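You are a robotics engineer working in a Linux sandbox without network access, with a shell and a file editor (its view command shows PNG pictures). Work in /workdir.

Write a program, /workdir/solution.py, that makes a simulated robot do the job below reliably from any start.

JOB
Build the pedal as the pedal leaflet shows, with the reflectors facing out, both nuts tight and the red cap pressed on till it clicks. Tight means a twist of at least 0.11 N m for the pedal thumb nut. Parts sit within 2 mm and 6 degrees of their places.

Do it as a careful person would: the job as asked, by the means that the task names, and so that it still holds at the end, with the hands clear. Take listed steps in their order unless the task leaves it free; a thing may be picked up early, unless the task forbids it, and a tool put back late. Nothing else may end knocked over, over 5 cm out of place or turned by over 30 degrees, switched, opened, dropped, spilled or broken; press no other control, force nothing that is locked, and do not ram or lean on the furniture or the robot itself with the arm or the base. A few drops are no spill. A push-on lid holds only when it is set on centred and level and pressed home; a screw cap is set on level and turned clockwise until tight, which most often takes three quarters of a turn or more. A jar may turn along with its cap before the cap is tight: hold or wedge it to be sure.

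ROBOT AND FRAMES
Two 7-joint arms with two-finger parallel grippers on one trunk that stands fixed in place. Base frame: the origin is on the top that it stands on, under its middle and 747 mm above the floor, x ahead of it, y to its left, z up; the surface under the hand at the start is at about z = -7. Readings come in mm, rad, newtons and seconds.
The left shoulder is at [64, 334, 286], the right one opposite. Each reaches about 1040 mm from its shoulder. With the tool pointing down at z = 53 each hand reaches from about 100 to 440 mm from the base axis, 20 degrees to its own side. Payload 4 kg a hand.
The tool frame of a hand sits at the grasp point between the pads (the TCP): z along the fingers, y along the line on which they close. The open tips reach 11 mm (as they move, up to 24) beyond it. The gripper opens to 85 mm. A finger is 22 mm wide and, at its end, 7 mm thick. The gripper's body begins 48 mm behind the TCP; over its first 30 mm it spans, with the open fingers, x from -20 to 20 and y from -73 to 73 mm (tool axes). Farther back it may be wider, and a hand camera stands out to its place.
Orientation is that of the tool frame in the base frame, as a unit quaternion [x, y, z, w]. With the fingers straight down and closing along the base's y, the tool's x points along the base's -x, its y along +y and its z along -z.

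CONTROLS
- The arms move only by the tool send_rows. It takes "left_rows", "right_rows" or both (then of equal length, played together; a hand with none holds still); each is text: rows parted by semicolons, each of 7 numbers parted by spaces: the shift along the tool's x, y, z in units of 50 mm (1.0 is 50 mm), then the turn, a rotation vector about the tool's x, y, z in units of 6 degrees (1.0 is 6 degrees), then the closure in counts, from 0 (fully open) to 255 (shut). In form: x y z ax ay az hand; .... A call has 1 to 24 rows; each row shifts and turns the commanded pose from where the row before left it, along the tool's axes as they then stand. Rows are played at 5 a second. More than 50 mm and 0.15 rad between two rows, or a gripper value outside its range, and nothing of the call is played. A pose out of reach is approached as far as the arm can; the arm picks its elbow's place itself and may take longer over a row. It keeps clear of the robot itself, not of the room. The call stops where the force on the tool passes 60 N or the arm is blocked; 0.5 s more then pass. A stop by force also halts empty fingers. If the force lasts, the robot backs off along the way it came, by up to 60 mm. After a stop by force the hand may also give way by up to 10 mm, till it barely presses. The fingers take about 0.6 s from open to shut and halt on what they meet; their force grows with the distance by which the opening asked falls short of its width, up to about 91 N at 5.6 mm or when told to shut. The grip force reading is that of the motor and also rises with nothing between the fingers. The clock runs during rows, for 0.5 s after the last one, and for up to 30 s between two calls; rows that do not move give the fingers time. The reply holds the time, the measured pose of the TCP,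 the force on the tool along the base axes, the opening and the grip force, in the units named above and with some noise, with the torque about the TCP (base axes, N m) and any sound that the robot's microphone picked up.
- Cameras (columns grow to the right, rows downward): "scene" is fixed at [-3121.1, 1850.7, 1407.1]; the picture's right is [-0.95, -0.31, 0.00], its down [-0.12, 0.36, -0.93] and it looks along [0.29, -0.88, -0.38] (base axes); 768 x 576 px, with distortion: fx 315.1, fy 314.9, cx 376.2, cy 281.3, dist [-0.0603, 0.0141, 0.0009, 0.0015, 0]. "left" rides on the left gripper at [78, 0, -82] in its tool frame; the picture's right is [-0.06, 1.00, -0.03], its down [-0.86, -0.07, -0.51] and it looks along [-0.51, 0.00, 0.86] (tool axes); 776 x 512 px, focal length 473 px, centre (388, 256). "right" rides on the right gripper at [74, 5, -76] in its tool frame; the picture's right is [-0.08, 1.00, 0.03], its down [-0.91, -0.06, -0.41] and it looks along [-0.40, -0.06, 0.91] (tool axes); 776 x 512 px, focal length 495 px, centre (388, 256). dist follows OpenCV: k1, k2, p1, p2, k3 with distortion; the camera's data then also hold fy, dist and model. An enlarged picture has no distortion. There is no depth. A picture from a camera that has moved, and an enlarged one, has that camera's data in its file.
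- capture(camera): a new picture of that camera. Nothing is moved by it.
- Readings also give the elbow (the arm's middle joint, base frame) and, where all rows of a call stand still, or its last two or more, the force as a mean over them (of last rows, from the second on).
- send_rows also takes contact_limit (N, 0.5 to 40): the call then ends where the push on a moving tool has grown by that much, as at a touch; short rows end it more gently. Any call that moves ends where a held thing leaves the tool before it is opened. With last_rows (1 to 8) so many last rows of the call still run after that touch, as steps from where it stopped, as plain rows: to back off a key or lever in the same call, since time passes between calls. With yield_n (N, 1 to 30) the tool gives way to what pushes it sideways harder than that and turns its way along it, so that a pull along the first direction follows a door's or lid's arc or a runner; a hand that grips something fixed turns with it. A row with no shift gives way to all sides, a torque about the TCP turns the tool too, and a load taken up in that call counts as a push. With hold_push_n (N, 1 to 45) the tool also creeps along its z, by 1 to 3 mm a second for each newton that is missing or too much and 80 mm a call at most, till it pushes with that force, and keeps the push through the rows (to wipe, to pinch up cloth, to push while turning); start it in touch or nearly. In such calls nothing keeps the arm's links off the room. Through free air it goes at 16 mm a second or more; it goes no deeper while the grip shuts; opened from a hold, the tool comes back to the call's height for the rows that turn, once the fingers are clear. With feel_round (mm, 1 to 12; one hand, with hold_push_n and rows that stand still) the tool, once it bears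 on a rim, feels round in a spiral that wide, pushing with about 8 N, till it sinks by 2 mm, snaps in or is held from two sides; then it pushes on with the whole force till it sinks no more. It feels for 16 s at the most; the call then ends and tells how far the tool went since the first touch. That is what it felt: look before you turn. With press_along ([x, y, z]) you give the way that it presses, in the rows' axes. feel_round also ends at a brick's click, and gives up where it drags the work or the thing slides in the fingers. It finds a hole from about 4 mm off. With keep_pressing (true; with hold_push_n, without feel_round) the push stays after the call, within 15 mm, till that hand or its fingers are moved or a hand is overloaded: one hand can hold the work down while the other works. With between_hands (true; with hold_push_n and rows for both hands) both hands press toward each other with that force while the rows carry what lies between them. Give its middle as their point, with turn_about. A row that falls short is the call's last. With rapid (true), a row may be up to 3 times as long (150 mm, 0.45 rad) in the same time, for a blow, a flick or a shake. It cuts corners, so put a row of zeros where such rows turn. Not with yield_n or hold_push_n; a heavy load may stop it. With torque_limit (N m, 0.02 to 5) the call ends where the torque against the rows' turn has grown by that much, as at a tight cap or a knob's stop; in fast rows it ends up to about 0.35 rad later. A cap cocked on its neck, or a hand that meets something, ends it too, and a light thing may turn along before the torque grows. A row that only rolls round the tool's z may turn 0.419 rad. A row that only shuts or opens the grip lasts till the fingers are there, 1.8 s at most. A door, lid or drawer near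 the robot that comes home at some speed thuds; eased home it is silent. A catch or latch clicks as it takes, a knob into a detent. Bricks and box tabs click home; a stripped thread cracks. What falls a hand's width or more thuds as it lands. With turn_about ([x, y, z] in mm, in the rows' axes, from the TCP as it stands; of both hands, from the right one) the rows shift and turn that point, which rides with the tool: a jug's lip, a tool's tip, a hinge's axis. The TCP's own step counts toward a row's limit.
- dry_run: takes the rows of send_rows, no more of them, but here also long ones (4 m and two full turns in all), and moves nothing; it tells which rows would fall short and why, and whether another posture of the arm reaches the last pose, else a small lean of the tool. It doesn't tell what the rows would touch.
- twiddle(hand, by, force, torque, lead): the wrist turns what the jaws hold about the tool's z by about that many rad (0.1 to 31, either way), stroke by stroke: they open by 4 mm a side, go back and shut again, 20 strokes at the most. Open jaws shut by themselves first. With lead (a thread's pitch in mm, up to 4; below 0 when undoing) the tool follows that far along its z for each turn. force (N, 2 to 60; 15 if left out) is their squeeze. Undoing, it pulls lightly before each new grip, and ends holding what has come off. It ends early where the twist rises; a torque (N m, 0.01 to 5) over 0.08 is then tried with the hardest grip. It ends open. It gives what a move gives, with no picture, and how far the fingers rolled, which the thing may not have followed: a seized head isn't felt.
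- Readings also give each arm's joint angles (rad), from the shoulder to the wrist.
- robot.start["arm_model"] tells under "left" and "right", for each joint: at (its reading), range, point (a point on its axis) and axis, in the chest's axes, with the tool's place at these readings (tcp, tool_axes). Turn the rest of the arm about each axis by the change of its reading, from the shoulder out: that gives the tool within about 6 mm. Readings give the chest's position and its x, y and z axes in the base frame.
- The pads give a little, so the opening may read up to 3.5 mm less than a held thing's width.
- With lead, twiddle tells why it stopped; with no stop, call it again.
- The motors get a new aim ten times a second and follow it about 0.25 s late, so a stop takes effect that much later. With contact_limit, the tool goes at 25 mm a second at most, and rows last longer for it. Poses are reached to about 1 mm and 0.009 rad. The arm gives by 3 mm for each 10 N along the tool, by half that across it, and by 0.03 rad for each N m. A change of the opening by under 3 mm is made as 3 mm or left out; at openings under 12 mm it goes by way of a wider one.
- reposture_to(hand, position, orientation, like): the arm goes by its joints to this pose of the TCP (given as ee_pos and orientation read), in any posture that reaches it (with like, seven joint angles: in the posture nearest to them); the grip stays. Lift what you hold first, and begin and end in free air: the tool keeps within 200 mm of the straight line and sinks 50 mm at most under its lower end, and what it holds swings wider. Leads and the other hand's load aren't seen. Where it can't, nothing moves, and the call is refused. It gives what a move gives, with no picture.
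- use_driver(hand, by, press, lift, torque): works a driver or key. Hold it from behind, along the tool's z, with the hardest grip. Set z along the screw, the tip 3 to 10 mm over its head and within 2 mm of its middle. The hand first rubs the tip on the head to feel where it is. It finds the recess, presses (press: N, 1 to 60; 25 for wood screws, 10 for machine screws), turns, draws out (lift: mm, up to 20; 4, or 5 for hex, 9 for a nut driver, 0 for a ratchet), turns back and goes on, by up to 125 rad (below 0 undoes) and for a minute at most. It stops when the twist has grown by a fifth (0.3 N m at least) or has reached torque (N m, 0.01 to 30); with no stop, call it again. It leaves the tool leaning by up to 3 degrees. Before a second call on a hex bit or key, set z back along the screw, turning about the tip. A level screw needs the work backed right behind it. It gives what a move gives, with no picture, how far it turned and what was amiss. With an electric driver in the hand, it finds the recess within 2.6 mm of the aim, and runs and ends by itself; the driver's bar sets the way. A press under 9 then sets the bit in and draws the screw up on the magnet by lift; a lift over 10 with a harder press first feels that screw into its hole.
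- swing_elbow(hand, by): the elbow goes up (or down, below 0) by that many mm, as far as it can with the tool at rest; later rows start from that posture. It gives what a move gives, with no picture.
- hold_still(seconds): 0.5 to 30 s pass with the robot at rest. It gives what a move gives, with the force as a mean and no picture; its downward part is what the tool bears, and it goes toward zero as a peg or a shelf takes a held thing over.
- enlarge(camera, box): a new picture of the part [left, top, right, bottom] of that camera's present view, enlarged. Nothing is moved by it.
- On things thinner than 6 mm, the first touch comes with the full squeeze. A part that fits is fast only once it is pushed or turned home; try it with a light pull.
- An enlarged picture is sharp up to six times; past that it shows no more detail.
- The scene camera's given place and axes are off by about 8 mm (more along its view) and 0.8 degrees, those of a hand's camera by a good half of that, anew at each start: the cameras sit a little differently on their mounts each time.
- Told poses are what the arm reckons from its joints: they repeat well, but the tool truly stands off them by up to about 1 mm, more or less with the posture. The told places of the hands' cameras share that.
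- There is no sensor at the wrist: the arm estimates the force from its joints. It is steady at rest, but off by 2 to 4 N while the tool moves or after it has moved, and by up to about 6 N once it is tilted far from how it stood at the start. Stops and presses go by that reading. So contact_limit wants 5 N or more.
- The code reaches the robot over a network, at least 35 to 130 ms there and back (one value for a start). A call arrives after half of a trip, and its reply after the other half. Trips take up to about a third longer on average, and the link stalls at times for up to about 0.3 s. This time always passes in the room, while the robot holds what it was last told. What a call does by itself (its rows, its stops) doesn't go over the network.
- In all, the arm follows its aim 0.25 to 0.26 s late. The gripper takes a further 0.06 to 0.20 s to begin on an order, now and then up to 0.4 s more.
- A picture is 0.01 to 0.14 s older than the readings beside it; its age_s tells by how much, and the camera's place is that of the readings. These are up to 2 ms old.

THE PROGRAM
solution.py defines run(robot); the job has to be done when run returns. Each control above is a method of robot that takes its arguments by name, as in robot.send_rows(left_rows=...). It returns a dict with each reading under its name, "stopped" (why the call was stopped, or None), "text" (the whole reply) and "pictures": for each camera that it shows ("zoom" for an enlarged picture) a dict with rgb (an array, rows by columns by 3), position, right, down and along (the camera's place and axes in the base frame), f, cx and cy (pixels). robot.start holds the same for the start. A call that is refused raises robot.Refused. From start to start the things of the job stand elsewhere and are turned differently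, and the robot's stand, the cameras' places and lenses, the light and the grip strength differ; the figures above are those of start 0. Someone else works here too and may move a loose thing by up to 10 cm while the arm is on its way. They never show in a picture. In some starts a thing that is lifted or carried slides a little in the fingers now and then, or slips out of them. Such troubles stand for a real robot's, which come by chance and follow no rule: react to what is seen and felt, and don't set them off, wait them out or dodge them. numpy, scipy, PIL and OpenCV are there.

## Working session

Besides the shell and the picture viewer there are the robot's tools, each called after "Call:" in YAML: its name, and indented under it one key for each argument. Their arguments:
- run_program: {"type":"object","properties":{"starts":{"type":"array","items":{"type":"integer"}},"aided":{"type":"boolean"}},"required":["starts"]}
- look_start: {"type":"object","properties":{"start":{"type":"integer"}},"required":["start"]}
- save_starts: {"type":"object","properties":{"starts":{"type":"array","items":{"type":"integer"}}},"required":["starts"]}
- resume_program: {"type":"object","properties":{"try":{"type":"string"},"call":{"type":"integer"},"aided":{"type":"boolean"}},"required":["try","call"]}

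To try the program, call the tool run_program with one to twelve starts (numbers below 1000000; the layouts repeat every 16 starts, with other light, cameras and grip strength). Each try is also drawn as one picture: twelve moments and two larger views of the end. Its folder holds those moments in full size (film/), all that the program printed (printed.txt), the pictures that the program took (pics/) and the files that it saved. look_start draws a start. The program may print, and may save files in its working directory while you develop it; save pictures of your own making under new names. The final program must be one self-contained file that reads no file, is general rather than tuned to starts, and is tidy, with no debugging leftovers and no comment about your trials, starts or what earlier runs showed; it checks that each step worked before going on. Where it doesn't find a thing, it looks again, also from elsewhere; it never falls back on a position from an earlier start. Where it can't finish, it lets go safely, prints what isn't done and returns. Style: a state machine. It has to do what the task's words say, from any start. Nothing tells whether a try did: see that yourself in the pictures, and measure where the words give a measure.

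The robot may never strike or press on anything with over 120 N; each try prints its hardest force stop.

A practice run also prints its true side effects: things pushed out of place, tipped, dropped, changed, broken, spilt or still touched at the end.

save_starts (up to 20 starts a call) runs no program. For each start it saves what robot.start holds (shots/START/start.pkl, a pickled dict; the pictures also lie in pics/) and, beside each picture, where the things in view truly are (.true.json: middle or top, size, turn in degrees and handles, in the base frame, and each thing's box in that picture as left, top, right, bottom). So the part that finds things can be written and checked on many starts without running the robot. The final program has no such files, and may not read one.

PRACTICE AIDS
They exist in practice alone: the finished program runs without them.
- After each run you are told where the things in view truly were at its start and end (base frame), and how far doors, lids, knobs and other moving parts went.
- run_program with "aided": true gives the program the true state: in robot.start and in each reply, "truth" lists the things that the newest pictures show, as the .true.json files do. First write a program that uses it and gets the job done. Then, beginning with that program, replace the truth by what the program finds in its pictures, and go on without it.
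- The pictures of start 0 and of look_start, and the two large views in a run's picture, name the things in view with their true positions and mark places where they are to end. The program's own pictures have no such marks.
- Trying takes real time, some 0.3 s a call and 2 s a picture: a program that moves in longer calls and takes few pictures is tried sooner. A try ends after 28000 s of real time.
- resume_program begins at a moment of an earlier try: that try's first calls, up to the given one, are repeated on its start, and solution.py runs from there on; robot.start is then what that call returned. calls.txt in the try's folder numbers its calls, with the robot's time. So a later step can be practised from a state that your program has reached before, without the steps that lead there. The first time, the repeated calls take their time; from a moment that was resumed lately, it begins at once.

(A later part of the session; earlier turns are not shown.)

View /workdir/v/a.png

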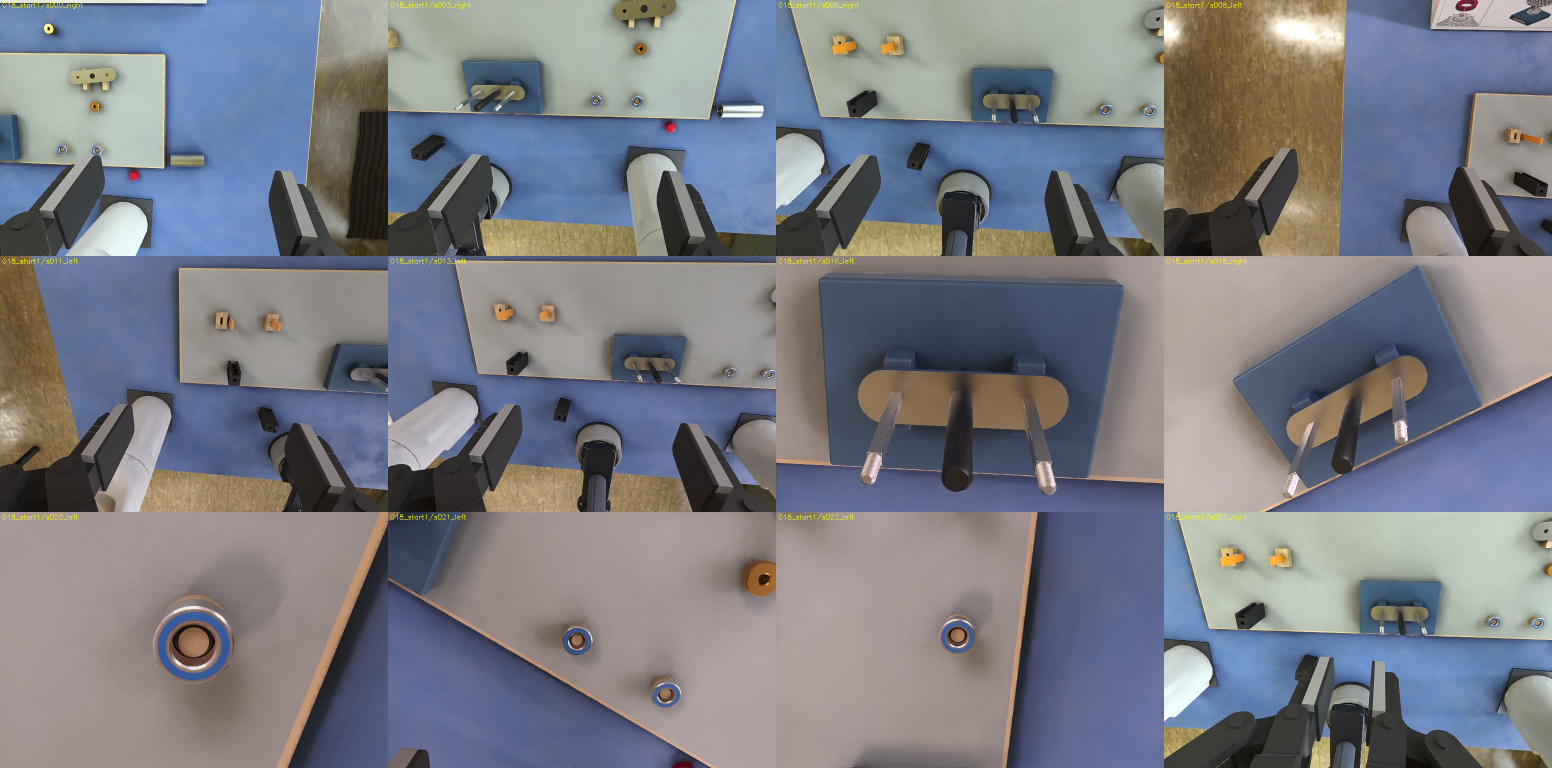

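```bash
cd /workdir && cut -c1-200 runs/018_start4/log.txt | grep -v "^CHOOSE" | sed -n '2,16p;30,62p'; grep -n -A14 "PICK second thumb\|INSPECT second thumb" runs/018_start4/log.txt | cut -c1-200 | head -30; grep "find_in_hand\|find_on_jig" runs/018_start4/log.txt | cut -c1-170;  grep dry_run runs/018_start4/moves.txt | grep -v "every row" | head -5
```

```text
    find_jig #15 1.4s [208.24 -67.18  43.71] yaw-92.4 tilt[-0. -0.]
    cal left [ 3.6  -0.67  5.05] -> [ 3.96 -0.83  4.47] [ 0.1  -0.13  0.22] board [262.91 -69.09   4.54] yaw-92.6 tilt[0. 0.] jig [209.37 -66.69  44.56] yaw-92.6 tilt[-0. -0.] s0.9712
    cal right [ 2.67 -1.45 -1.43] -> [ 3.19 -1.39 -1.7 ] [-0.19 -0.23  0.12] board [262.17 -68.44   4.08] yaw-92.6 tilt[0. 0.] jig [208.68 -66.01  44.07] yaw-92.6 tilt[-0. -0.] s0.9706
    take_stock #19 13.5s scale 0.971 board [262.54 -68.76   4.31] yaw-92.6 tilt[0. 0.]
        bearing m0.76 [ 181.97 -220.12   11.93] yaw0.0 tilt[-0.  0.]
        thumb nut m0.75 [ 262.14 -236.56    4.09] yaw0.0 tilt[0. 0.]
        bearing m0.75 [ 178.83 -288.1    11.91] yaw0.0 tilt[-0.  0.]
        red cap m0.70 [ 318.1  -370.5     4.38] yaw0.0 tilt[-0.  0.]
        reflector m0.61 [305.79 216.02   4.  ] yaw79.6 tilt[-0.  0.]
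        tread block m0.59 [187.33 113.87   4.36] yaw-175.5 tilt[-0.  0.]
        reflector m0.57 [302.47 100.8    3.95] yaw81.7 tilt[0. 0.]
        end plate m0.56 [ 312.65 -292.16   15.84] yaw87.5 tilt[-0. -0.]
        tread block m0.55 [122.06 -74.58  -7.36] yaw-70.8 tilt[0. 0.]
        thumb nut m0.51 [ 146.83 -171.85    1.68] yaw-122.0 tilt[-48.6  30.3]
        barrel m0.42 [ 349.44 -405.43    4.28] yaw0.0 tilt[ 0. -0.]
    confirm #24 0.0s barrel m0.76 [ 348.69 -404.86    4.3 ] yaw0.0 tilt[ 0. -0.] | err[-0.3  1.1 -0.6] yaw-65 tilt0 moved[-0.7  0.6  0. ]
CARRY barrel call 94 t167
    follow_jig #26 0.0s jig m0.75 [208.72 -66.61  44.32] yaw-92.5 tilt[0. 0.] | err[-0.3 -0.6 -0.7] yaw-93 tilt0 sz0.002
    find_in_hand #26 0.0s barrel m0.66 d[-0.01 -0.05 -0.1 ] r[0.35 0.49 0.  ] | err[-0.3  0.2  0.3] yaw42 tilt1 sz-0.005
INSERT barrel call 97 t170
CHECK barrel call 102 t182
    follow_jig #27 0.1s jig m0.62 [208.39 -66.45  44.31] yaw-92.6 tilt[-0.  0.] | err[-0.6 -0.5 -0.7] yaw-93 tilt0 sz-0.001
    find_on_jig #27 0.5s barrel m0.70 [0.33 0.16 0.41] yaw0.0 tilt[ 0. -0.] | err[-0.5  0.2  0.8] yaw44 tilt0
  >> The barrel is home.
PICK upper bearing call 106 t185
    plan left [ 178.83 -288.1    36.14] head-30 pitch0 w18.4 open30 cost1 seat
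    confirm #28 0.0s bearing m0.11 [ 179.39 -288.88   11.92] yaw0.0 tilt[-0.  0.] | err[-0.6  0.1 -0.9] yaw68 tilt0 moved[ 0.6 -0.8  0. ]
INSPECT upper bearing call 112 t200
  >> inspect: the left hand can't get to where it should look
RECOVER upper bearing call 123 t221
PICK upper bearing call 123 t221
    plan left [ 178.83 -288.1    36.14] head-30 pitch0 w18.4 open30 cost1 seat
    confirm #30 0.0s bearing m0.24 [ 179.57 -288.56   11.92] yaw-0.0 tilt[-0.  0.] | err[-0.4  0.4 -0.9] yaw68 tilt0 moved[ 0.7 -0.5  0. ]
INSPECT upper bearing call 133 t242
  >> inspect: the left hand can't get to where it should look
RECOVER upper bearing call 141 t260
PICK upper bearing call 141 t260
    plan left [ 178.83 -288.1    36.14] head-30 pitch0 w18.4 open30 cost1 seat
    confirm #32 0.0s bearing m0.18 [ 179.88 -288.55   11.92] yaw-0.0 tilt[-0.  0.] | err[-0.1  0.4 -0.9] yaw68 tilt0 moved[ 1.  -0.4  0. ]
INSPECT upper bearing call 150 t279
    study #34 1.4s bearing m0.73 [ 180.84 -289.88   16.05] yaw31.3 tilt[ 29.6 -48.7] | err[ 2.5 -3.6 -0.3] yaw68 tilt0
PICK upper bearing call 157 t291
    plan left [ 186.42 -299.06   35.78] head-59 pitch-10 w18.4 open30 cost18 STAGE
    confirm #35 0.0s bearing m0.34 [ 179.1  -286.68   16.08] yaw29.5 tilt[ 28.  -49.6] | err[ 0.6 -0.4 -0.2] yaw68 tilt0 moved[-1.7  3.2  0. ]
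PICK upper bearing call 161 t301
    plan left [ 180.65 -289.41   36.83] head-61 pitch0 w18.4 open30 cost14 STAGE
  >> pick: the left arm can't follow the planned way
RECOVER upper bearing call 162 t301
197:INSPECT second thumb nut call 420 t889
198-    study #83 0.4s thumb nut m0.79 [ 147.51 -171.69    1.65] yaw-122.0 tilt[-48.6  30.4] | err[-0.3 -0.1  0.6] yaw-122 tilt90
199:PICK second thumb nut call 427 t897
200-    plan right [ 124.75 -161.32   19.26] head-32 pitch54 w17.9 open30 cost61 seat
201-    confirm #84 0.1s thumb nut m0.58 [ 147.35 -171.49    1.68] yaw-122.2 tilt[-48.5  30.5] | err[-0.4  0.1  0.7] yaw-122 tilt90 moved[-0.2  0.2  0. ]
202-CARRY second thumb nut call 442 t928
203-  >> carry: the right arm can't follow the planned way
204-RECOVER second thumb nut call 443 t928
205-CARRY second thumb nut call 443 t928
206-  >> carry: the right arm can't follow the planned way
207-RECOVER second thumb nut call 444 t928
208-CARRY second thumb nut call 444 t928
209-  >> carry: the right arm can't follow the planned way
210-RECOVER second thumb nut call 445 t928
211-SET_DOWN second thumb nut call 445 t928
212-    find_in_hand #86 0.0s thumb nut m0.33 d[ 1.09 -2.91 -0.12] r[-0.08  9.49  0.01] | err[0.1 0.6 0.8] yaw-131 tilt91 sz-0.005
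213-  >> set_down: the right arm can't follow the planned way
    find_in_hand #22 0.0s bearing m0.85 d[0.24 0.08 3.09] r[-0.12  0.84  0.  ] | err[ 0.1 -0.3  0.7] yaw-115 tilt1 sz-0.010
    find_on_jig #23 0.4s lower bearing m0.69 [ 0.31 -0.03 -0.11] yaw-0.0 tilt[-0.  -0.6] | err[ 0.1  0.2 -0.6] yaw-113 tilt0
    find_in_hand #26 0.0s barrel m0.66 d[-0.01 -0.05 -0.1 ] r[0.35 0.49 0.  ] | err[-0.3  0.2  0.3] yaw42 tilt1 sz-0.005
    find_on_jig #27 0.5s barrel m0.70 [0.33 0.16 0.41] yaw0.0 tilt[ 0. -0.] | err[-0.5  0.2  0.8] yaw44 tilt0
    find_in_hand #41 0.0s bearing m0.63 d[-0.46  0.08 -1.91] r[-0.5   6.35 -0.01] | err[ 1.2 -1.4  2.9] yaw65 tilt0 sz-0.015
    find_in_hand #54 0.0s bearing m0.84 d[0.33 0.02 0.29] r[-0.19 -0.13 -0.  ] | err[-0.3 -0.3  0.5] yaw-101 tilt0 sz-0.003
    find_on_jig #55 0.1s upper bearing m0.68 [ 0.45 -0.21  4.21] yaw0.0 tilt[ 1.6 -0.3] | err[-0.9 -0.8 -0.6] yaw-104 tilt8
    find_on_jig #56 0.1s upper bearing m0.64 [-0.13 -0.14  0.08] yaw-0.0 tilt[-0.9 -0.6] | err[-0.5  0.3 -0.7] yaw-104 tilt4
    find_in_hand #59 0.1s tread block m0.63 d[-0.06  0.33  0.15] r[-0.7  -0.36  0.41] | err[-0.5 -0.1 -0.4] yaw-93 tilt1 sz-0.007
    find_on_jig #60 1.8s first tread block m0.62 [-0.08 -0.4   0.08] yaw1.0 tilt[-0.1  0.2] | err[-0.8 -0.   0.5] yaw-92 tilt0
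    find_in_hand #63 0.1s tread block m0.72 d[-0.12 -0.06  0.09] r[ 0.92 -0.23 -0.58] | err[0.4 0.3 1. ] yaw88 tilt1 sz-0.010
    find_on_jig #64 2.0s second tread block m0.69 [ 0.41  0.06 -0.7 ] yaw-0.9 tilt[-0.  0.] | err[-0.5 -1.2 -0.3] yaw87 tilt0
    find_in_hand #67 0.0s reflector m0.76 d[0.   0.34 0.25] r[-0.24 -0.22 -0.08] | err[-0.7 -0.5 -0.7] yaw-92 tilt1 sz-0.016
    find_on_jig #68 0.4s first reflector m0.65 [-0.18  0.02 -0.26] yaw0.2 tilt[ 0.6 -0.1] | err[-1.   0.4  0.1] yaw-92 tilt0
    find_in_hand #71 0.0s reflector m0.68 d[-0.4   0.16  1.45] r[ 0.53 -0.48  0.04] | err[-0.  -0.3 -1.2] yaw89 tilt1 sz-0.011
    find_on_jig #72 0.4s second reflector m0.76 [0.41 0.27 1.93] yaw0.1 tilt[ 0.1 -0.9] | err[-0.2  0.8  2.3] yaw89 tilt0
    find_on_jig #73 0.4s second reflector m0.75 [-0.11 -0.04  0.3 ] yaw0.0 tilt[-0.1  0.1] | err[-0.2  0.3  0.7] yaw88 tilt0
    find_in_hand #76 0.0s end plate m0.75 d[0.03 0.13 0.03] r[ 0.02  0.07 -0.12] | err[0.5 0.2 0.4] yaw87 tilt0 sz-0.000
    find_on_jig #77 0.1s end plate m0.83 [-0.3   0.07  0.62] yaw-0.1 tilt[-0.8  1.1] | err[ 0.4  0.3 -0.5] yaw87 tilt1
    find_in_hand #80 0.0s thumb nut m0.75 d[0.2  0.04 0.28] r[ 0.06 -0.69  0.  ] | err[-0.1 -0.1 -0.1] yaw67 tilt0 sz-0.009
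    find_on_jig #81 0.2s first thumb nut m0.71 [-0.01 -0.2  -0.04] yaw-0.0 tilt[0.1 0.4] | err[-0.1  0.   0.1] yaw-29 tilt0
    find_in_hand #86 0.0s thumb nut m0.33 d[ 1.09 -2.91 -0.12] r[-0.08  9.49  0.01] | err[0.1 0.6 0.8] yaw-131 tilt91 sz-0.005
    find_in_hand #87 0.0s thumb nut m0.41 d[ 0.   -0.03  0.  ] r[-0.1   0.12  0.  ] | err[0.2 0.7 0.8] yaw-131 tilt91 sz-0.000
    find_in_hand #88 0.0s thumb nut m0.40 d[0. 0. 0.] r[-0.1   0.07  0.  ] | err[0.2 0.6 0.8] yaw-131 tilt91 sz-0.000
    find_in_hand #89 0.0s thumb nut m0.41 d[ 0. -0.  0.] r[-0.1 -0.   0. ] | err[0.2 0.6 0.8] yaw-131 tilt91 sz-0.000
    find_in_hand #90 0.0s thumb nut m0.41 d[-0.    0.01  0.01] r[-0.1   0.01  0.  ] | err[0.2 0.6 0.8] yaw-131 tilt91 sz-0.000
    find_in_hand #91 0.0s thumb nut m0.41 d[-0. -0.  0.] r[-0.09 -0.02  0.  ] | err[0.2 0.6 0.8] yaw-131 tilt91 sz-0.000
    find_in_hand #92 0.0s thumb nut m0.41 d[-0.    0.01  0.  ] r[-0.08  0.    0.  ] | err[0.3 0.6 0.8] yaw-131 tilt91 sz-0.000
    find_in_hand #93 0.0s thumb nut m0.41 d[-0. -0.  0.] r[-0.07 -0.03  0.  ] | err[0.2 0.6 0.8] yaw-131 tilt91 sz-0.000
    find_in_hand #94 0.0s thumb nut m0.41 d[-0.  0.  0.] r[-0.07  0.04  0.  ] | err[0.2 0.6 0.8] yaw-131 tilt91 sz-0.000
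    find_in_hand #95 0.0s thumb nut m0.42 d[-0.  0.  0.] r[-0.07 -0.02  0.  ] | err[0.2 0.6 0.8] yaw-131 tilt91 sz-0.000
    find_in_hand #96 0.0s thumb nut m0.41 d[ 0. -0.  0.] r[-0.06 -0.03  0.  ] | err[0.3 0.6 0.8] yaw-131 tilt91 sz-0.000
    find_in_hand #97 0.0s thumb nut m0.42 d[-0.  0.  0.] r[-0.06 -0.    0.  ] | err[0.3 0.6 0.8] yaw-131 tilt91 sz-0.000
    find_in_hand #98 0.0s thumb nut m0.41 d[-0.  0.  0.] r[-0.05  0.    0.  ] | err[0.2 0.6 0.8] yaw-131 tilt91 sz-0.000
    find_in_hand #99 0.0s thumb nut m0.41 d[ 0. -0.  0.] r[-0.05  0.03  0.  ] | err[0.2 0.6 0.8] yaw-131 tilt91 sz-0.000
    find_in_hand #100 0.0s thumb nut m0.42 d[-0.    0.01  0.  ] r[-0.05 -0.01  0.  ] | err[0.2 0.6 0.8] yaw-131 tilt91 sz-0.000
162 dry_run left hand would fall short: row 5, 6 (row 5: the arm would meet the robot's body; short by 6.0 mm and 0.0 rad; no clear posture reaches the last pose from here; it does with the tool turned by [-0.244, 0.07, 0.0] rad about the base axes)
443 dry_run right hand would fall short: row 17, 18, 19, 20, 21, 22, 23, 24 (row 17: joint 1 at its end (1 is at the shoulder); short by 6.0 mm and 0.105 rad; another posture of the arm reaches the last pose)
444 dry_run right hand would fall short: row 17, 18, 19, 20, 21, 22, 23, 24 (row 17: joint 1 at its end (1 is at the shoulder); short by 7.0 mm and 0.105 rad; another posture of the arm reaches the last pose)
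445 dry_run right hand would fall short: row 17, 18, 19, 20, 21, 22, 23, 24 (row 17: joint 1 at its end (1 is at the shoulder); short by 7.0 mm and 0.105 rad; another posture of the arm reaches the last pose)
447 dry_run right hand would fall short: row 12, 13, 14, 15, 16, 17, 18, 19 (row 12: joint 1 at its end (1 is at the shoulder); short by 34.0 mm and 0.087 rad; another posture of the arm reaches the last pose)
```

```bash
cd /workdir && wc -l src/*.py && cat src/a_geom.py src/b_shapes.py
```

```text
  175 src/a_geom.py
  204 src/b_shapes.py
  240 src/c_fit.py
  209 src/d_hand.py
  175 src/e_find.py
  226 src/f_bench.py
  203 src/g_plan.py
  456 src/h_job.py
 1888 total
import enum
import functools
import itertools

import cv2
import numpy as np
from scipy.spatial.transform import Rotation

# --------------------------------------------------------------------------- frames

X, Y, Z = np.eye(3)


def unit(v):
    return v / (np.linalg.norm(v, axis=-1, keepdims=True) + 1e-12)


def wrap(degrees, period=360.0):
    return (degrees + period / 2) % period - period / 2


def ramp(value, low, high):
    return np.clip((value - low) / (high - low), 0, 1)


def spin(degrees):
    """The rotation matrix of a rotation vector given in degrees."""
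    return cv2.Rodrigues(np.radians(np.asarray(degrees, float)))[0]


def unspin(rotation):
    return Rotation.from_matrix(rotation).as_rotvec(degrees=True)


def frame(place=(0, 0, 0), rotation=None):
    pose = np.eye(4)
    pose[:3, 3] = place
    if rotation is not None:
        pose[:3, :3] = rotation
    return pose


def turn(degrees):
    return frame(rotation=spin(degrees))


def grow(scale):
    return np.diag([scale, scale, scale, 1.0])


def raised(pose, height):
    return frame(height * Z) @ pose


def carry(pose, points):
    return np.asarray(points, float) @ pose[:3, :3].T + pose[:3, 3]


def bearing_of(vector):
    return np.degrees(np.arctan2(vector[1], vector[0]))


def angle_between(a, b):
    return np.degrees(np.arccos(np.clip(unit(a) @ unit(b), -1, 1)))


def swing_onto(start, goal):
    """The least rotation that lays one direction on another."""
    return spin(unit(np.cross(start, goal)) * angle_between(start, goal))


def halfway(a, b):
    return frame((a[:3, 3] + b[:3, 3]) / 2, a[:3, :3] @ spin(unspin(a[:3, :3].T @ b[:3, :3]) / 2))


inv = np.linalg.inv

# --------------------------------------------------------------------------- shapes


def circle(radius, x=0.0, y=0.0, sides=40):
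    angles = np.arange(sides) * 2 * np.pi / sides
    return np.c_[x + radius * np.cos(angles), y + radius * np.sin(angles)]


def rectangle(x0, x1, y0, y1):
    return np.array([[x0, y0], [x1, y0], [x1, y1], [x0, y1]], float)


def stadium(length, width):
    angles = np.linspace(-np.pi / 2, np.pi / 2, 15)
    end = np.c_[(length - width) / 2 + width / 2 * np.cos(angles), width / 2 * np.sin(angles)]
    return np.r_[end, -end]


class Shape:
    """A rigid thing: points along its edges, and the convex solids that can hide them."""

    def __init__(self, spacing):
        self.spacing = spacing
        self.points, self.tangents, self.side_a, self.side_b = (np.zeros((0, 3)) for _ in range(4))
        self.crease = np.zeros(0)
        self.solids, self.corners = [], []

    def edge(self, start, end, side_a, side_b, crease=1.0):
        """An edge between two faces; crease is its weight where it is not on the outline."""
        start, end = np.asarray(start, float), np.asarray(end, float)
        count = max(1, round(np.linalg.norm(end - start) / self.spacing))
        along = (np.arange(count)[:, None] + 0.5) / count
        self.points = np.r_[self.points, start + along * (end - start)]
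        self.tangents = np.r_[self.tangents, [unit(end - start)] * count]
        self.side_a = np.r_[self.side_a, [side_a] * count]
        self.side_b = np.r_[self.side_b, [side_b] * count]
        self.crease = np.r_[self.crease, [crease] * count]
        return self

    def mark(self, outline, z, facing=1, weight=1.0):
        """A closed line on a level face: a hole's rim or a change of colour."""
        for a, b in zip(outline, np.roll(outline, -1, 0)):
            self.edge([*a, z], [*b, z], facing * Z, facing * Z, weight)
        return self

    @staticmethod
    def walls(outline, z0, z1, top):
        low = np.c_[outline, np.full(len(outline), z0)]
        high = np.c_[outline if top is None else top, np.full(len(outline), z1)]
        return low, high, unit(np.cross(np.roll(low, -1, 0) - low, high - low))

    def wire(self, outline, z0, z1, top=None, creases=(1.0, 1.0, 1.0)):
        """The edges of a prism or frustum; creases weigh its foot, side and top edges."""
        low, high, normals = self.walls(outline, z0, z1, top)
        for i in range(len(low)):
            if creases[0] is not None:
                self.edge(low[i - 1], low[i], normals[i - 1], -Z, creases[0])
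            if creases[2] is not None:
                self.edge(high[i - 1], high[i], normals[i - 1], Z, creases[2])
            sharp = normals[i - 1] @ normals[i] < 0.8
            self.edge(low[i], high[i], normals[i - 1], normals[i], creases[1] * sharp)
        return self

    def bulk(self, outline, z0, z1, top=None):
        low, high, normals = self.walls(outline, z0, z1, top)
        self.corners.append(np.r_[low, high])
        self.solids.append(np.r_[np.c_[normals, -np.sum(normals * low, 1)],
                                 [[0, 0, -1, z0], [0, 0, 1, -z1]]])
        return self

    def solid(self, outline, z0, z1, top=None, creases=(1.0, 1.0, 1.0)):
        return self.wire(outline, z0, z1, top, creases).bulk(outline, z0, z1, top)

    def weights(self, eye):
        """How well each edge point should show from the eye, hiding aside."""
        rays = eye - self.points
        a = np.sum(rays * self.side_a, 1) > 0
        b = np.sum(rays * self.side_b, 1) > 0
        return np.where(a != b, 1.0, self.crease * (a & b))

    def hides(self, points, eye, margin):
        """Which of the points the solids, swollen by the margin, hide from the eye."""
        hidden = np.zeros(len(points), bool)
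        for planes in self.solids:
            at_point = points @ planes[:, :3].T + planes[:, 3] - margin
            at_eye = planes[:, :3] @ eye + planes[:, 3] - margin
            change = at_point - at_eye
            crossing = at_point / np.where(np.abs(change) < 1e-9, 1e-9, change)
            enter = np.where(at_point > 0, np.where(at_eye > 0, 2, crossing), 0).max(1)
            leave = np.where((at_eye > 0) & (at_point <= 0), crossing, 1).min(1)
            hidden |= enter < leave
        return hidden

    def distance(self, points):
        """A lower bound of the points' distances from the solids; negative inside."""
        return np.min([(points @ p[:, :3].T + p[:, 3]).max(1) for p in self.solids], 0)


# --------------------------------------------------------------------------- the kit
# Nominal sizes in mm; the kit's common scale is measured. A part's frame stands on its
# underside, on the axis of its hole. The jig's frame lies on the lower plate, x along the rods.

ROD_X, SLOT_X = 28.0, 11.3
ROD_TOP, SPINDLE_TOP, BODY_TOP, PLATE_TOP = 78.3, 75.6, 64.0, 67.0
JIG_RISE, FOOT_HEIGHT, BOARD_THICKNESS = 41.2, 19.6, 12.0
BOARD_OUTLINE = rectangle(-360, 360, -110, 110)
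FOOT_OUTLINE = rectangle(-64.7, 64.7, -44.7, 44.7)


def bearing_shape():
    shape = Shape(1.5).solid(circle(9.5), 0.5, 6.0, creases=(0.2, 0, 0.2))
    for radius in (8.28, 6.46):
        shape.mark(circle(radius), 6.5, 1, 2.0).mark(circle(radius), 0, -1, 2.0)
    return shape


def barrel_shape():
    shape = Shape(2.5).solid(circle(12.45), 0.6, 63.4, creases=(0.7, 0, 0.7))
    for radius, weight in ((11.9, 0.3), (10.3, 0.6)):
        shape.mark(circle(radius), 64, 1, weight).mark(circle(radius), 0, -1, weight)
    return shape


def block_shape():
    half = np.array([(-11, -10), (15.2, -10), (15.2, -4.6), (13.45, -4.6), (13.45, -6.4), (9.15, -6.4)])
    shape = Shape(1.5).wire(np.r_[half, half[::-1] * [1, -1]], 0, 64, creases=(0.4, 0.2, 0.4))
    shape.bulk(rectangle(-11, 9.15, -10, 10), 0, 64)
    for y0, y1, lip0, lip1 in ((-10, -6.4, -10, -4.6), (6.4, 10, 4.6, 10)):
        shape.bulk(rectangle(0, 15.2, y0, y1), 0, 64).bulk(rectangle(13.45, 15.2, lip0, lip1), 0, 64)
    hole = rectangle(-2.85, 2.85, -2.85, 2.85)
    return shape.mark(hole, 64).mark(hole, 0, -1)


def reflector_shape():
    return Shape(1.2).solid(rectangle(-1.75, 1.75, -5.95, 5.95), 0.1, 61.9, creases=(0.2, 0.1, 0.2))


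def plate_shape():
    shape = Shape(2.0).solid(stadium(90, 24), 0, 3, creases=(0.5, 0, 0.5))
    for hole in (circle(5.25, sides=20), circle(2.8, -ROD_X, sides=16), circle(2.8, ROD_X, sides=16)):
        shape.mark(hole, 3).mark(hole, 0, -1)
    return shape


def nut_shape():
    shape = Shape(1.5).solid(circle(6.3), 0, 3.6, creases=(0.5, 0, None))
    shape.solid(circle(9.2), 3.5, 13.4, creases=(0.4, 0, 0)).mark(circle(8.68), 14, 1, 0.8)
    return shape.mark(circle(3.67, sides=24), 14).mark(circle(3.2, sides=24), 0, -1)


def cap_shape():
    shape = Shape(1.5).solid(circle(8.87), 0.1, 10.7, creases=(0.4, 0, 0))
    shape.solid(circle(8.87), 10.7, 13, circle(7.5), creases=(None, 0, 0.5))
    return shape.mark(circle(5.1, sides=24), 0, -1)


def jig_shape():
    shape = Shape(3.0).solid(stadium(90, 24), -3, 0, creases=(0, 0, 1))
    shape.solid(circle(4.87), 0, 73.8, creases=(0, 0, 0))
    shape.solid(circle(4.87, sides=24), 73.8, SPINDLE_TOP, circle(3.7, sides=24), creases=(None, 0, 0.5))
    for x in (-ROD_X, ROD_X):
        shape.solid(rectangle(x - 2.5, x + 2.5, -2.5, 2.5), 0, 63.6, creases=(0, 0.3, 0.3))
        shape.solid(circle(2.5, x, sides=20), 63.5, 76.6, creases=(None, 0, 0))
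        shape.solid(circle(2.5, x, sides=12), 76.6, ROD_TOP, circle(1.5, x, sides=12), creases=(None, 0, 1))
    shape.spacing = 6.0
    return shape.solid(FOOT_OUTLINE, -JIG_RISE, FOOT_HEIGHT - JIG_RISE, creases=(0, 0, 0.4))


AMBER, RED, BLACK, BLUE, NAVY = range(5)


class Kind:
    """A sort of thing: its shape, the ways it can lie, and its colour with points that show it.

    A way to lie is a turn from upright, with the period of its look about the vertical (0: round).
    It is held at the height hold, with the finger tips bite beyond. A reversible thing is the same
    upside down."""

    def __init__(self, name, shape, ways, hold=0.0, bite=0.0, colour=None, core=(), reversible=True):
        self.name, self.shape, self.hold, self.bite = name, shape, hold, bite
        self.colour, self.core, self.reversible = colour, np.reshape(core, (-1, 3)), reversible
        self.ways = [(turn(tip), period) for tip, period in ways]
        self.period = ways[0][1]
        self.low, self.high = shape.points.min(0), shape.points.max(0)
        self.size = self.high - self.low
        self.centre = (self.low + self.high) / 2
        self.middle = self.centre * Z
        self.tall = self.size[2] > 40


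def layers_of(outline, heights):
    return [(x, y, z) for x, y in outline for z in heights]


UPRIGHT, OVER, ON_BACK, ON_FRONT, ON_SIDE = 0 * X, 180 * X, -90 * Y, 90 * Y, 90 * X
EITHER_WAY_UP = [(UPRIGHT, 0), (OVER, 0), (ON_SIDE, 360)]
BEARING = Kind("bearing", bearing_shape(), [(UPRIGHT, 0), (ON_SIDE, 180)], hold=3.25, bite=3.0,
               colour=NAVY, core=layers_of(circle(7.4, sides=12), [6.5]))
BARREL = Kind("barrel", barrel_shape(), [(UPRIGHT, 0), (ON_SIDE, 180)], hold=54, bite=10)
BLOCK = Kind("tread block", block_shape(), [(UPRIGHT, 360), (ON_BACK, 180), (ON_FRONT, 180), (ON_SIDE, 360)],
             hold=54, bite=10, colour=BLACK, core=layers_of(rectangle(-8, 12, -7.5, 7.5), [4, 22, 42, 60, 62]))
REFLECTOR = Kind("reflector", reflector_shape(), [(UPRIGHT, 180), (ON_BACK, 180), (ON_SIDE, 180)],
                 hold=54, bite=8, colour=AMBER, core=layers_of([(0, -4), (0, 4)], [4, 14, 24, 34, 43, 52, 59]))
PLATE = Kind("end plate", plate_shape(), [(UPRIGHT, 180)], hold=1.5, bite=3.5)
NUT = Kind("thumb nut", nut_shape(), EITHER_WAY_UP, hold=8.5, bite=5,
           colour=AMBER, core=layers_of(circle(6.3, sides=10), [10]), reversible=False)
CAP = Kind("red cap", cap_shape(), EITHER_WAY_UP, hold=6.5, bite=4.5,
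           colour=RED, core=layers_of(circle(6.3, sides=10), [7]), reversible=False)
JIG = Kind("jig", jig_shape(), [(UPRIGHT, 180)], colour=BLUE, reversible=False,
           core=layers_of([(x, y) for x in (-55, -20, 20, 55) for y in (-34, 34)], [FOOT_HEIGHT - JIG_RISE]))
BOARD = Shape(14.0).solid(BOARD_OUTLINE, -BOARD_THICKNESS, 0, creases=(0, 0, 0))

# The wooden pegs, rests and holders that are fixed to the board: outline, height and what rests on top.
FIXTURES = ([(circle(8, x, -75), 8.0, BEARING) for x in (160, 230)]
            + [(rectangle(x - 4, x + 4, 40, 80), 12.0, PLATE) for x in (211, 249)]
            + [(rectangle(x - 10, x + 10, 10.5, 39.5), 16.0, None) for x in (-280, -190)])


class Step:
    """One part to fit. x and z give its seat in the jig's frame. Its underside meets the jig at the
    height entry and slides freely down to rest. Fingers that press it stand straddle apart."""

    def __init__(self, title, kind, x, z, entry, straddle, rest=None):
        self.title, self.kind, self.x, self.z, self.straddle = title, kind, x, z, straddle
        self.entry, self.rest = entry, z if rest is None else rest


LEAFLET = [
    Step("lower bearing", BEARING, 0, 0, SPINDLE_TOP, 13),
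    Step("barrel", BARREL, 0, 0, SPINDLE_TOP, 15),
    Step("upper bearing", BEARING, 0, 57.4, SPINDLE_TOP, 13),
    Step("first tread block", BLOCK, ROD_X, 0, ROD_TOP, 12),
    Step("second tread block", BLOCK, -ROD_X, 0, ROD_TOP, 12),
    Step("first reflector", REFLECTOR, ROD_X + SLOT_X, 0, BODY_TOP, 0),
    Step("second reflector", REFLECTOR, -ROD_X - SLOT_X, 0, BODY_TOP, 0),
    Step("end plate", PLATE, 0, BODY_TOP, ROD_TOP, 14),
    Step("first thumb nut", NUT, ROD_X, PLATE_TOP, ROD_TOP, 26, rest=71.5),
    Step("second thumb nut", NUT, -ROD_X, PLATE_TOP, ROD_TOP, 26, rest=71.5),
    Step("red cap", CAP, 0, 67.7, SPINDLE_TOP, 0, rest=69.0),
]

# --------------------------------------------------------------------------- the gripper


def tip_reach(gap):
    """How far the finger tips stand beyond the TCP; they swing on 57.5 mm links."""
    return -33.3 + np.sqrt(57.5 ** 2 - (gap / 2 - 5.5) ** 2)


def finger_boxes(gap):
    """One finger as boxes in the tool frame: half width in x, then the spans in y and z."""
    y, tip = gap / 2, tip_reach(gap)
    return [(11, y, y + 6.6, tip - 37, tip - 2), (8.5, y, y + 6.6, tip - 37, tip),
            (8, y + 6, y + 13.5, tip - 40, tip - 6), (19.5, y + 1, y + 15, tip - 58, tip - 37.5),
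            (14, y + 1, y + 32, tip - 58, tip - 40), (20, 0.6 * y, 0.5 * y + 52, -55, tip - 54)]


@functools.lru_cache(maxsize=None)
def jaws_shape(gap):
    shape = Shape(5.0).bulk(rectangle(-20, 20, -70, 70), -95, -48)
    for half, y0, y1, z0, z1 in finger_boxes(gap):
        shape.bulk(rectangle(-half, half, y0, y1), z0, z1).bulk(rectangle(-half, half, -y1, -y0), z0, z1)
    return shape


def box_points(low, high, spacing):
    """Points all over the faces of a box."""
    axes = [np.linspace(a, b, 1 + int(np.ceil((b - a) / spacing))) for a, b in zip(low, high)]
    points = np.stack(np.meshgrid(*axes), -1).reshape(-1, 3)
    return points[np.any((points == low) | (points == high), 1)]


@functools.lru_cache(maxsize=None)
def finger_points(gaps):
    """Points on both fingers at each of these openings."""
    one = np.concatenate([box_points((-half, y0, z0), (half, y1, z1), 4.0)
                          for gap in gaps for half, y0, y1, z0, z1 in finger_boxes(gap)[:3]])
    return np.r_[one, one * [1, -1, 1]]


@functools.lru_cache(maxsize=None)
def body_points(gap):
    """Points on the knuckles, the palm, the camera and the wrist."""
    knuckle = np.concatenate([box_points((-half, y0, z0), (half, y1, z1), 12.0)
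                              for half, y0, y1, z0, z1 in finger_boxes(gap)[3:]])
    wrist = layers_of(circle(45, sides=20), np.arange(-78, -350, -15)) + layers_of(circle(32, sides=14), [-78])
    return np.r_[knuckle, knuckle * [1, -1, 1], box_points((-20, -40, -50), (20, 40, -48), 12.0),
                 box_points((50, -46, -115), (102, 46, -70), 14.0), wrist]


def strip_shape():
    """The light flank of a finger pad that faces the camera, from the middle of the pad's tip."""
    shape = Shape(1.0)
    for y in (-2.5, 2.5):
        shape.edge([11, y, -36], [11, y, -11], X, X)
    shape.spacing = 0.25
    return shape.edge([11, -2, -36.7], [11, 2, -36.7], X, X).edge([10.3, -2, -1.7], [10.3, 2, -1.7], X, X)


STRIP = strip_shape()
```

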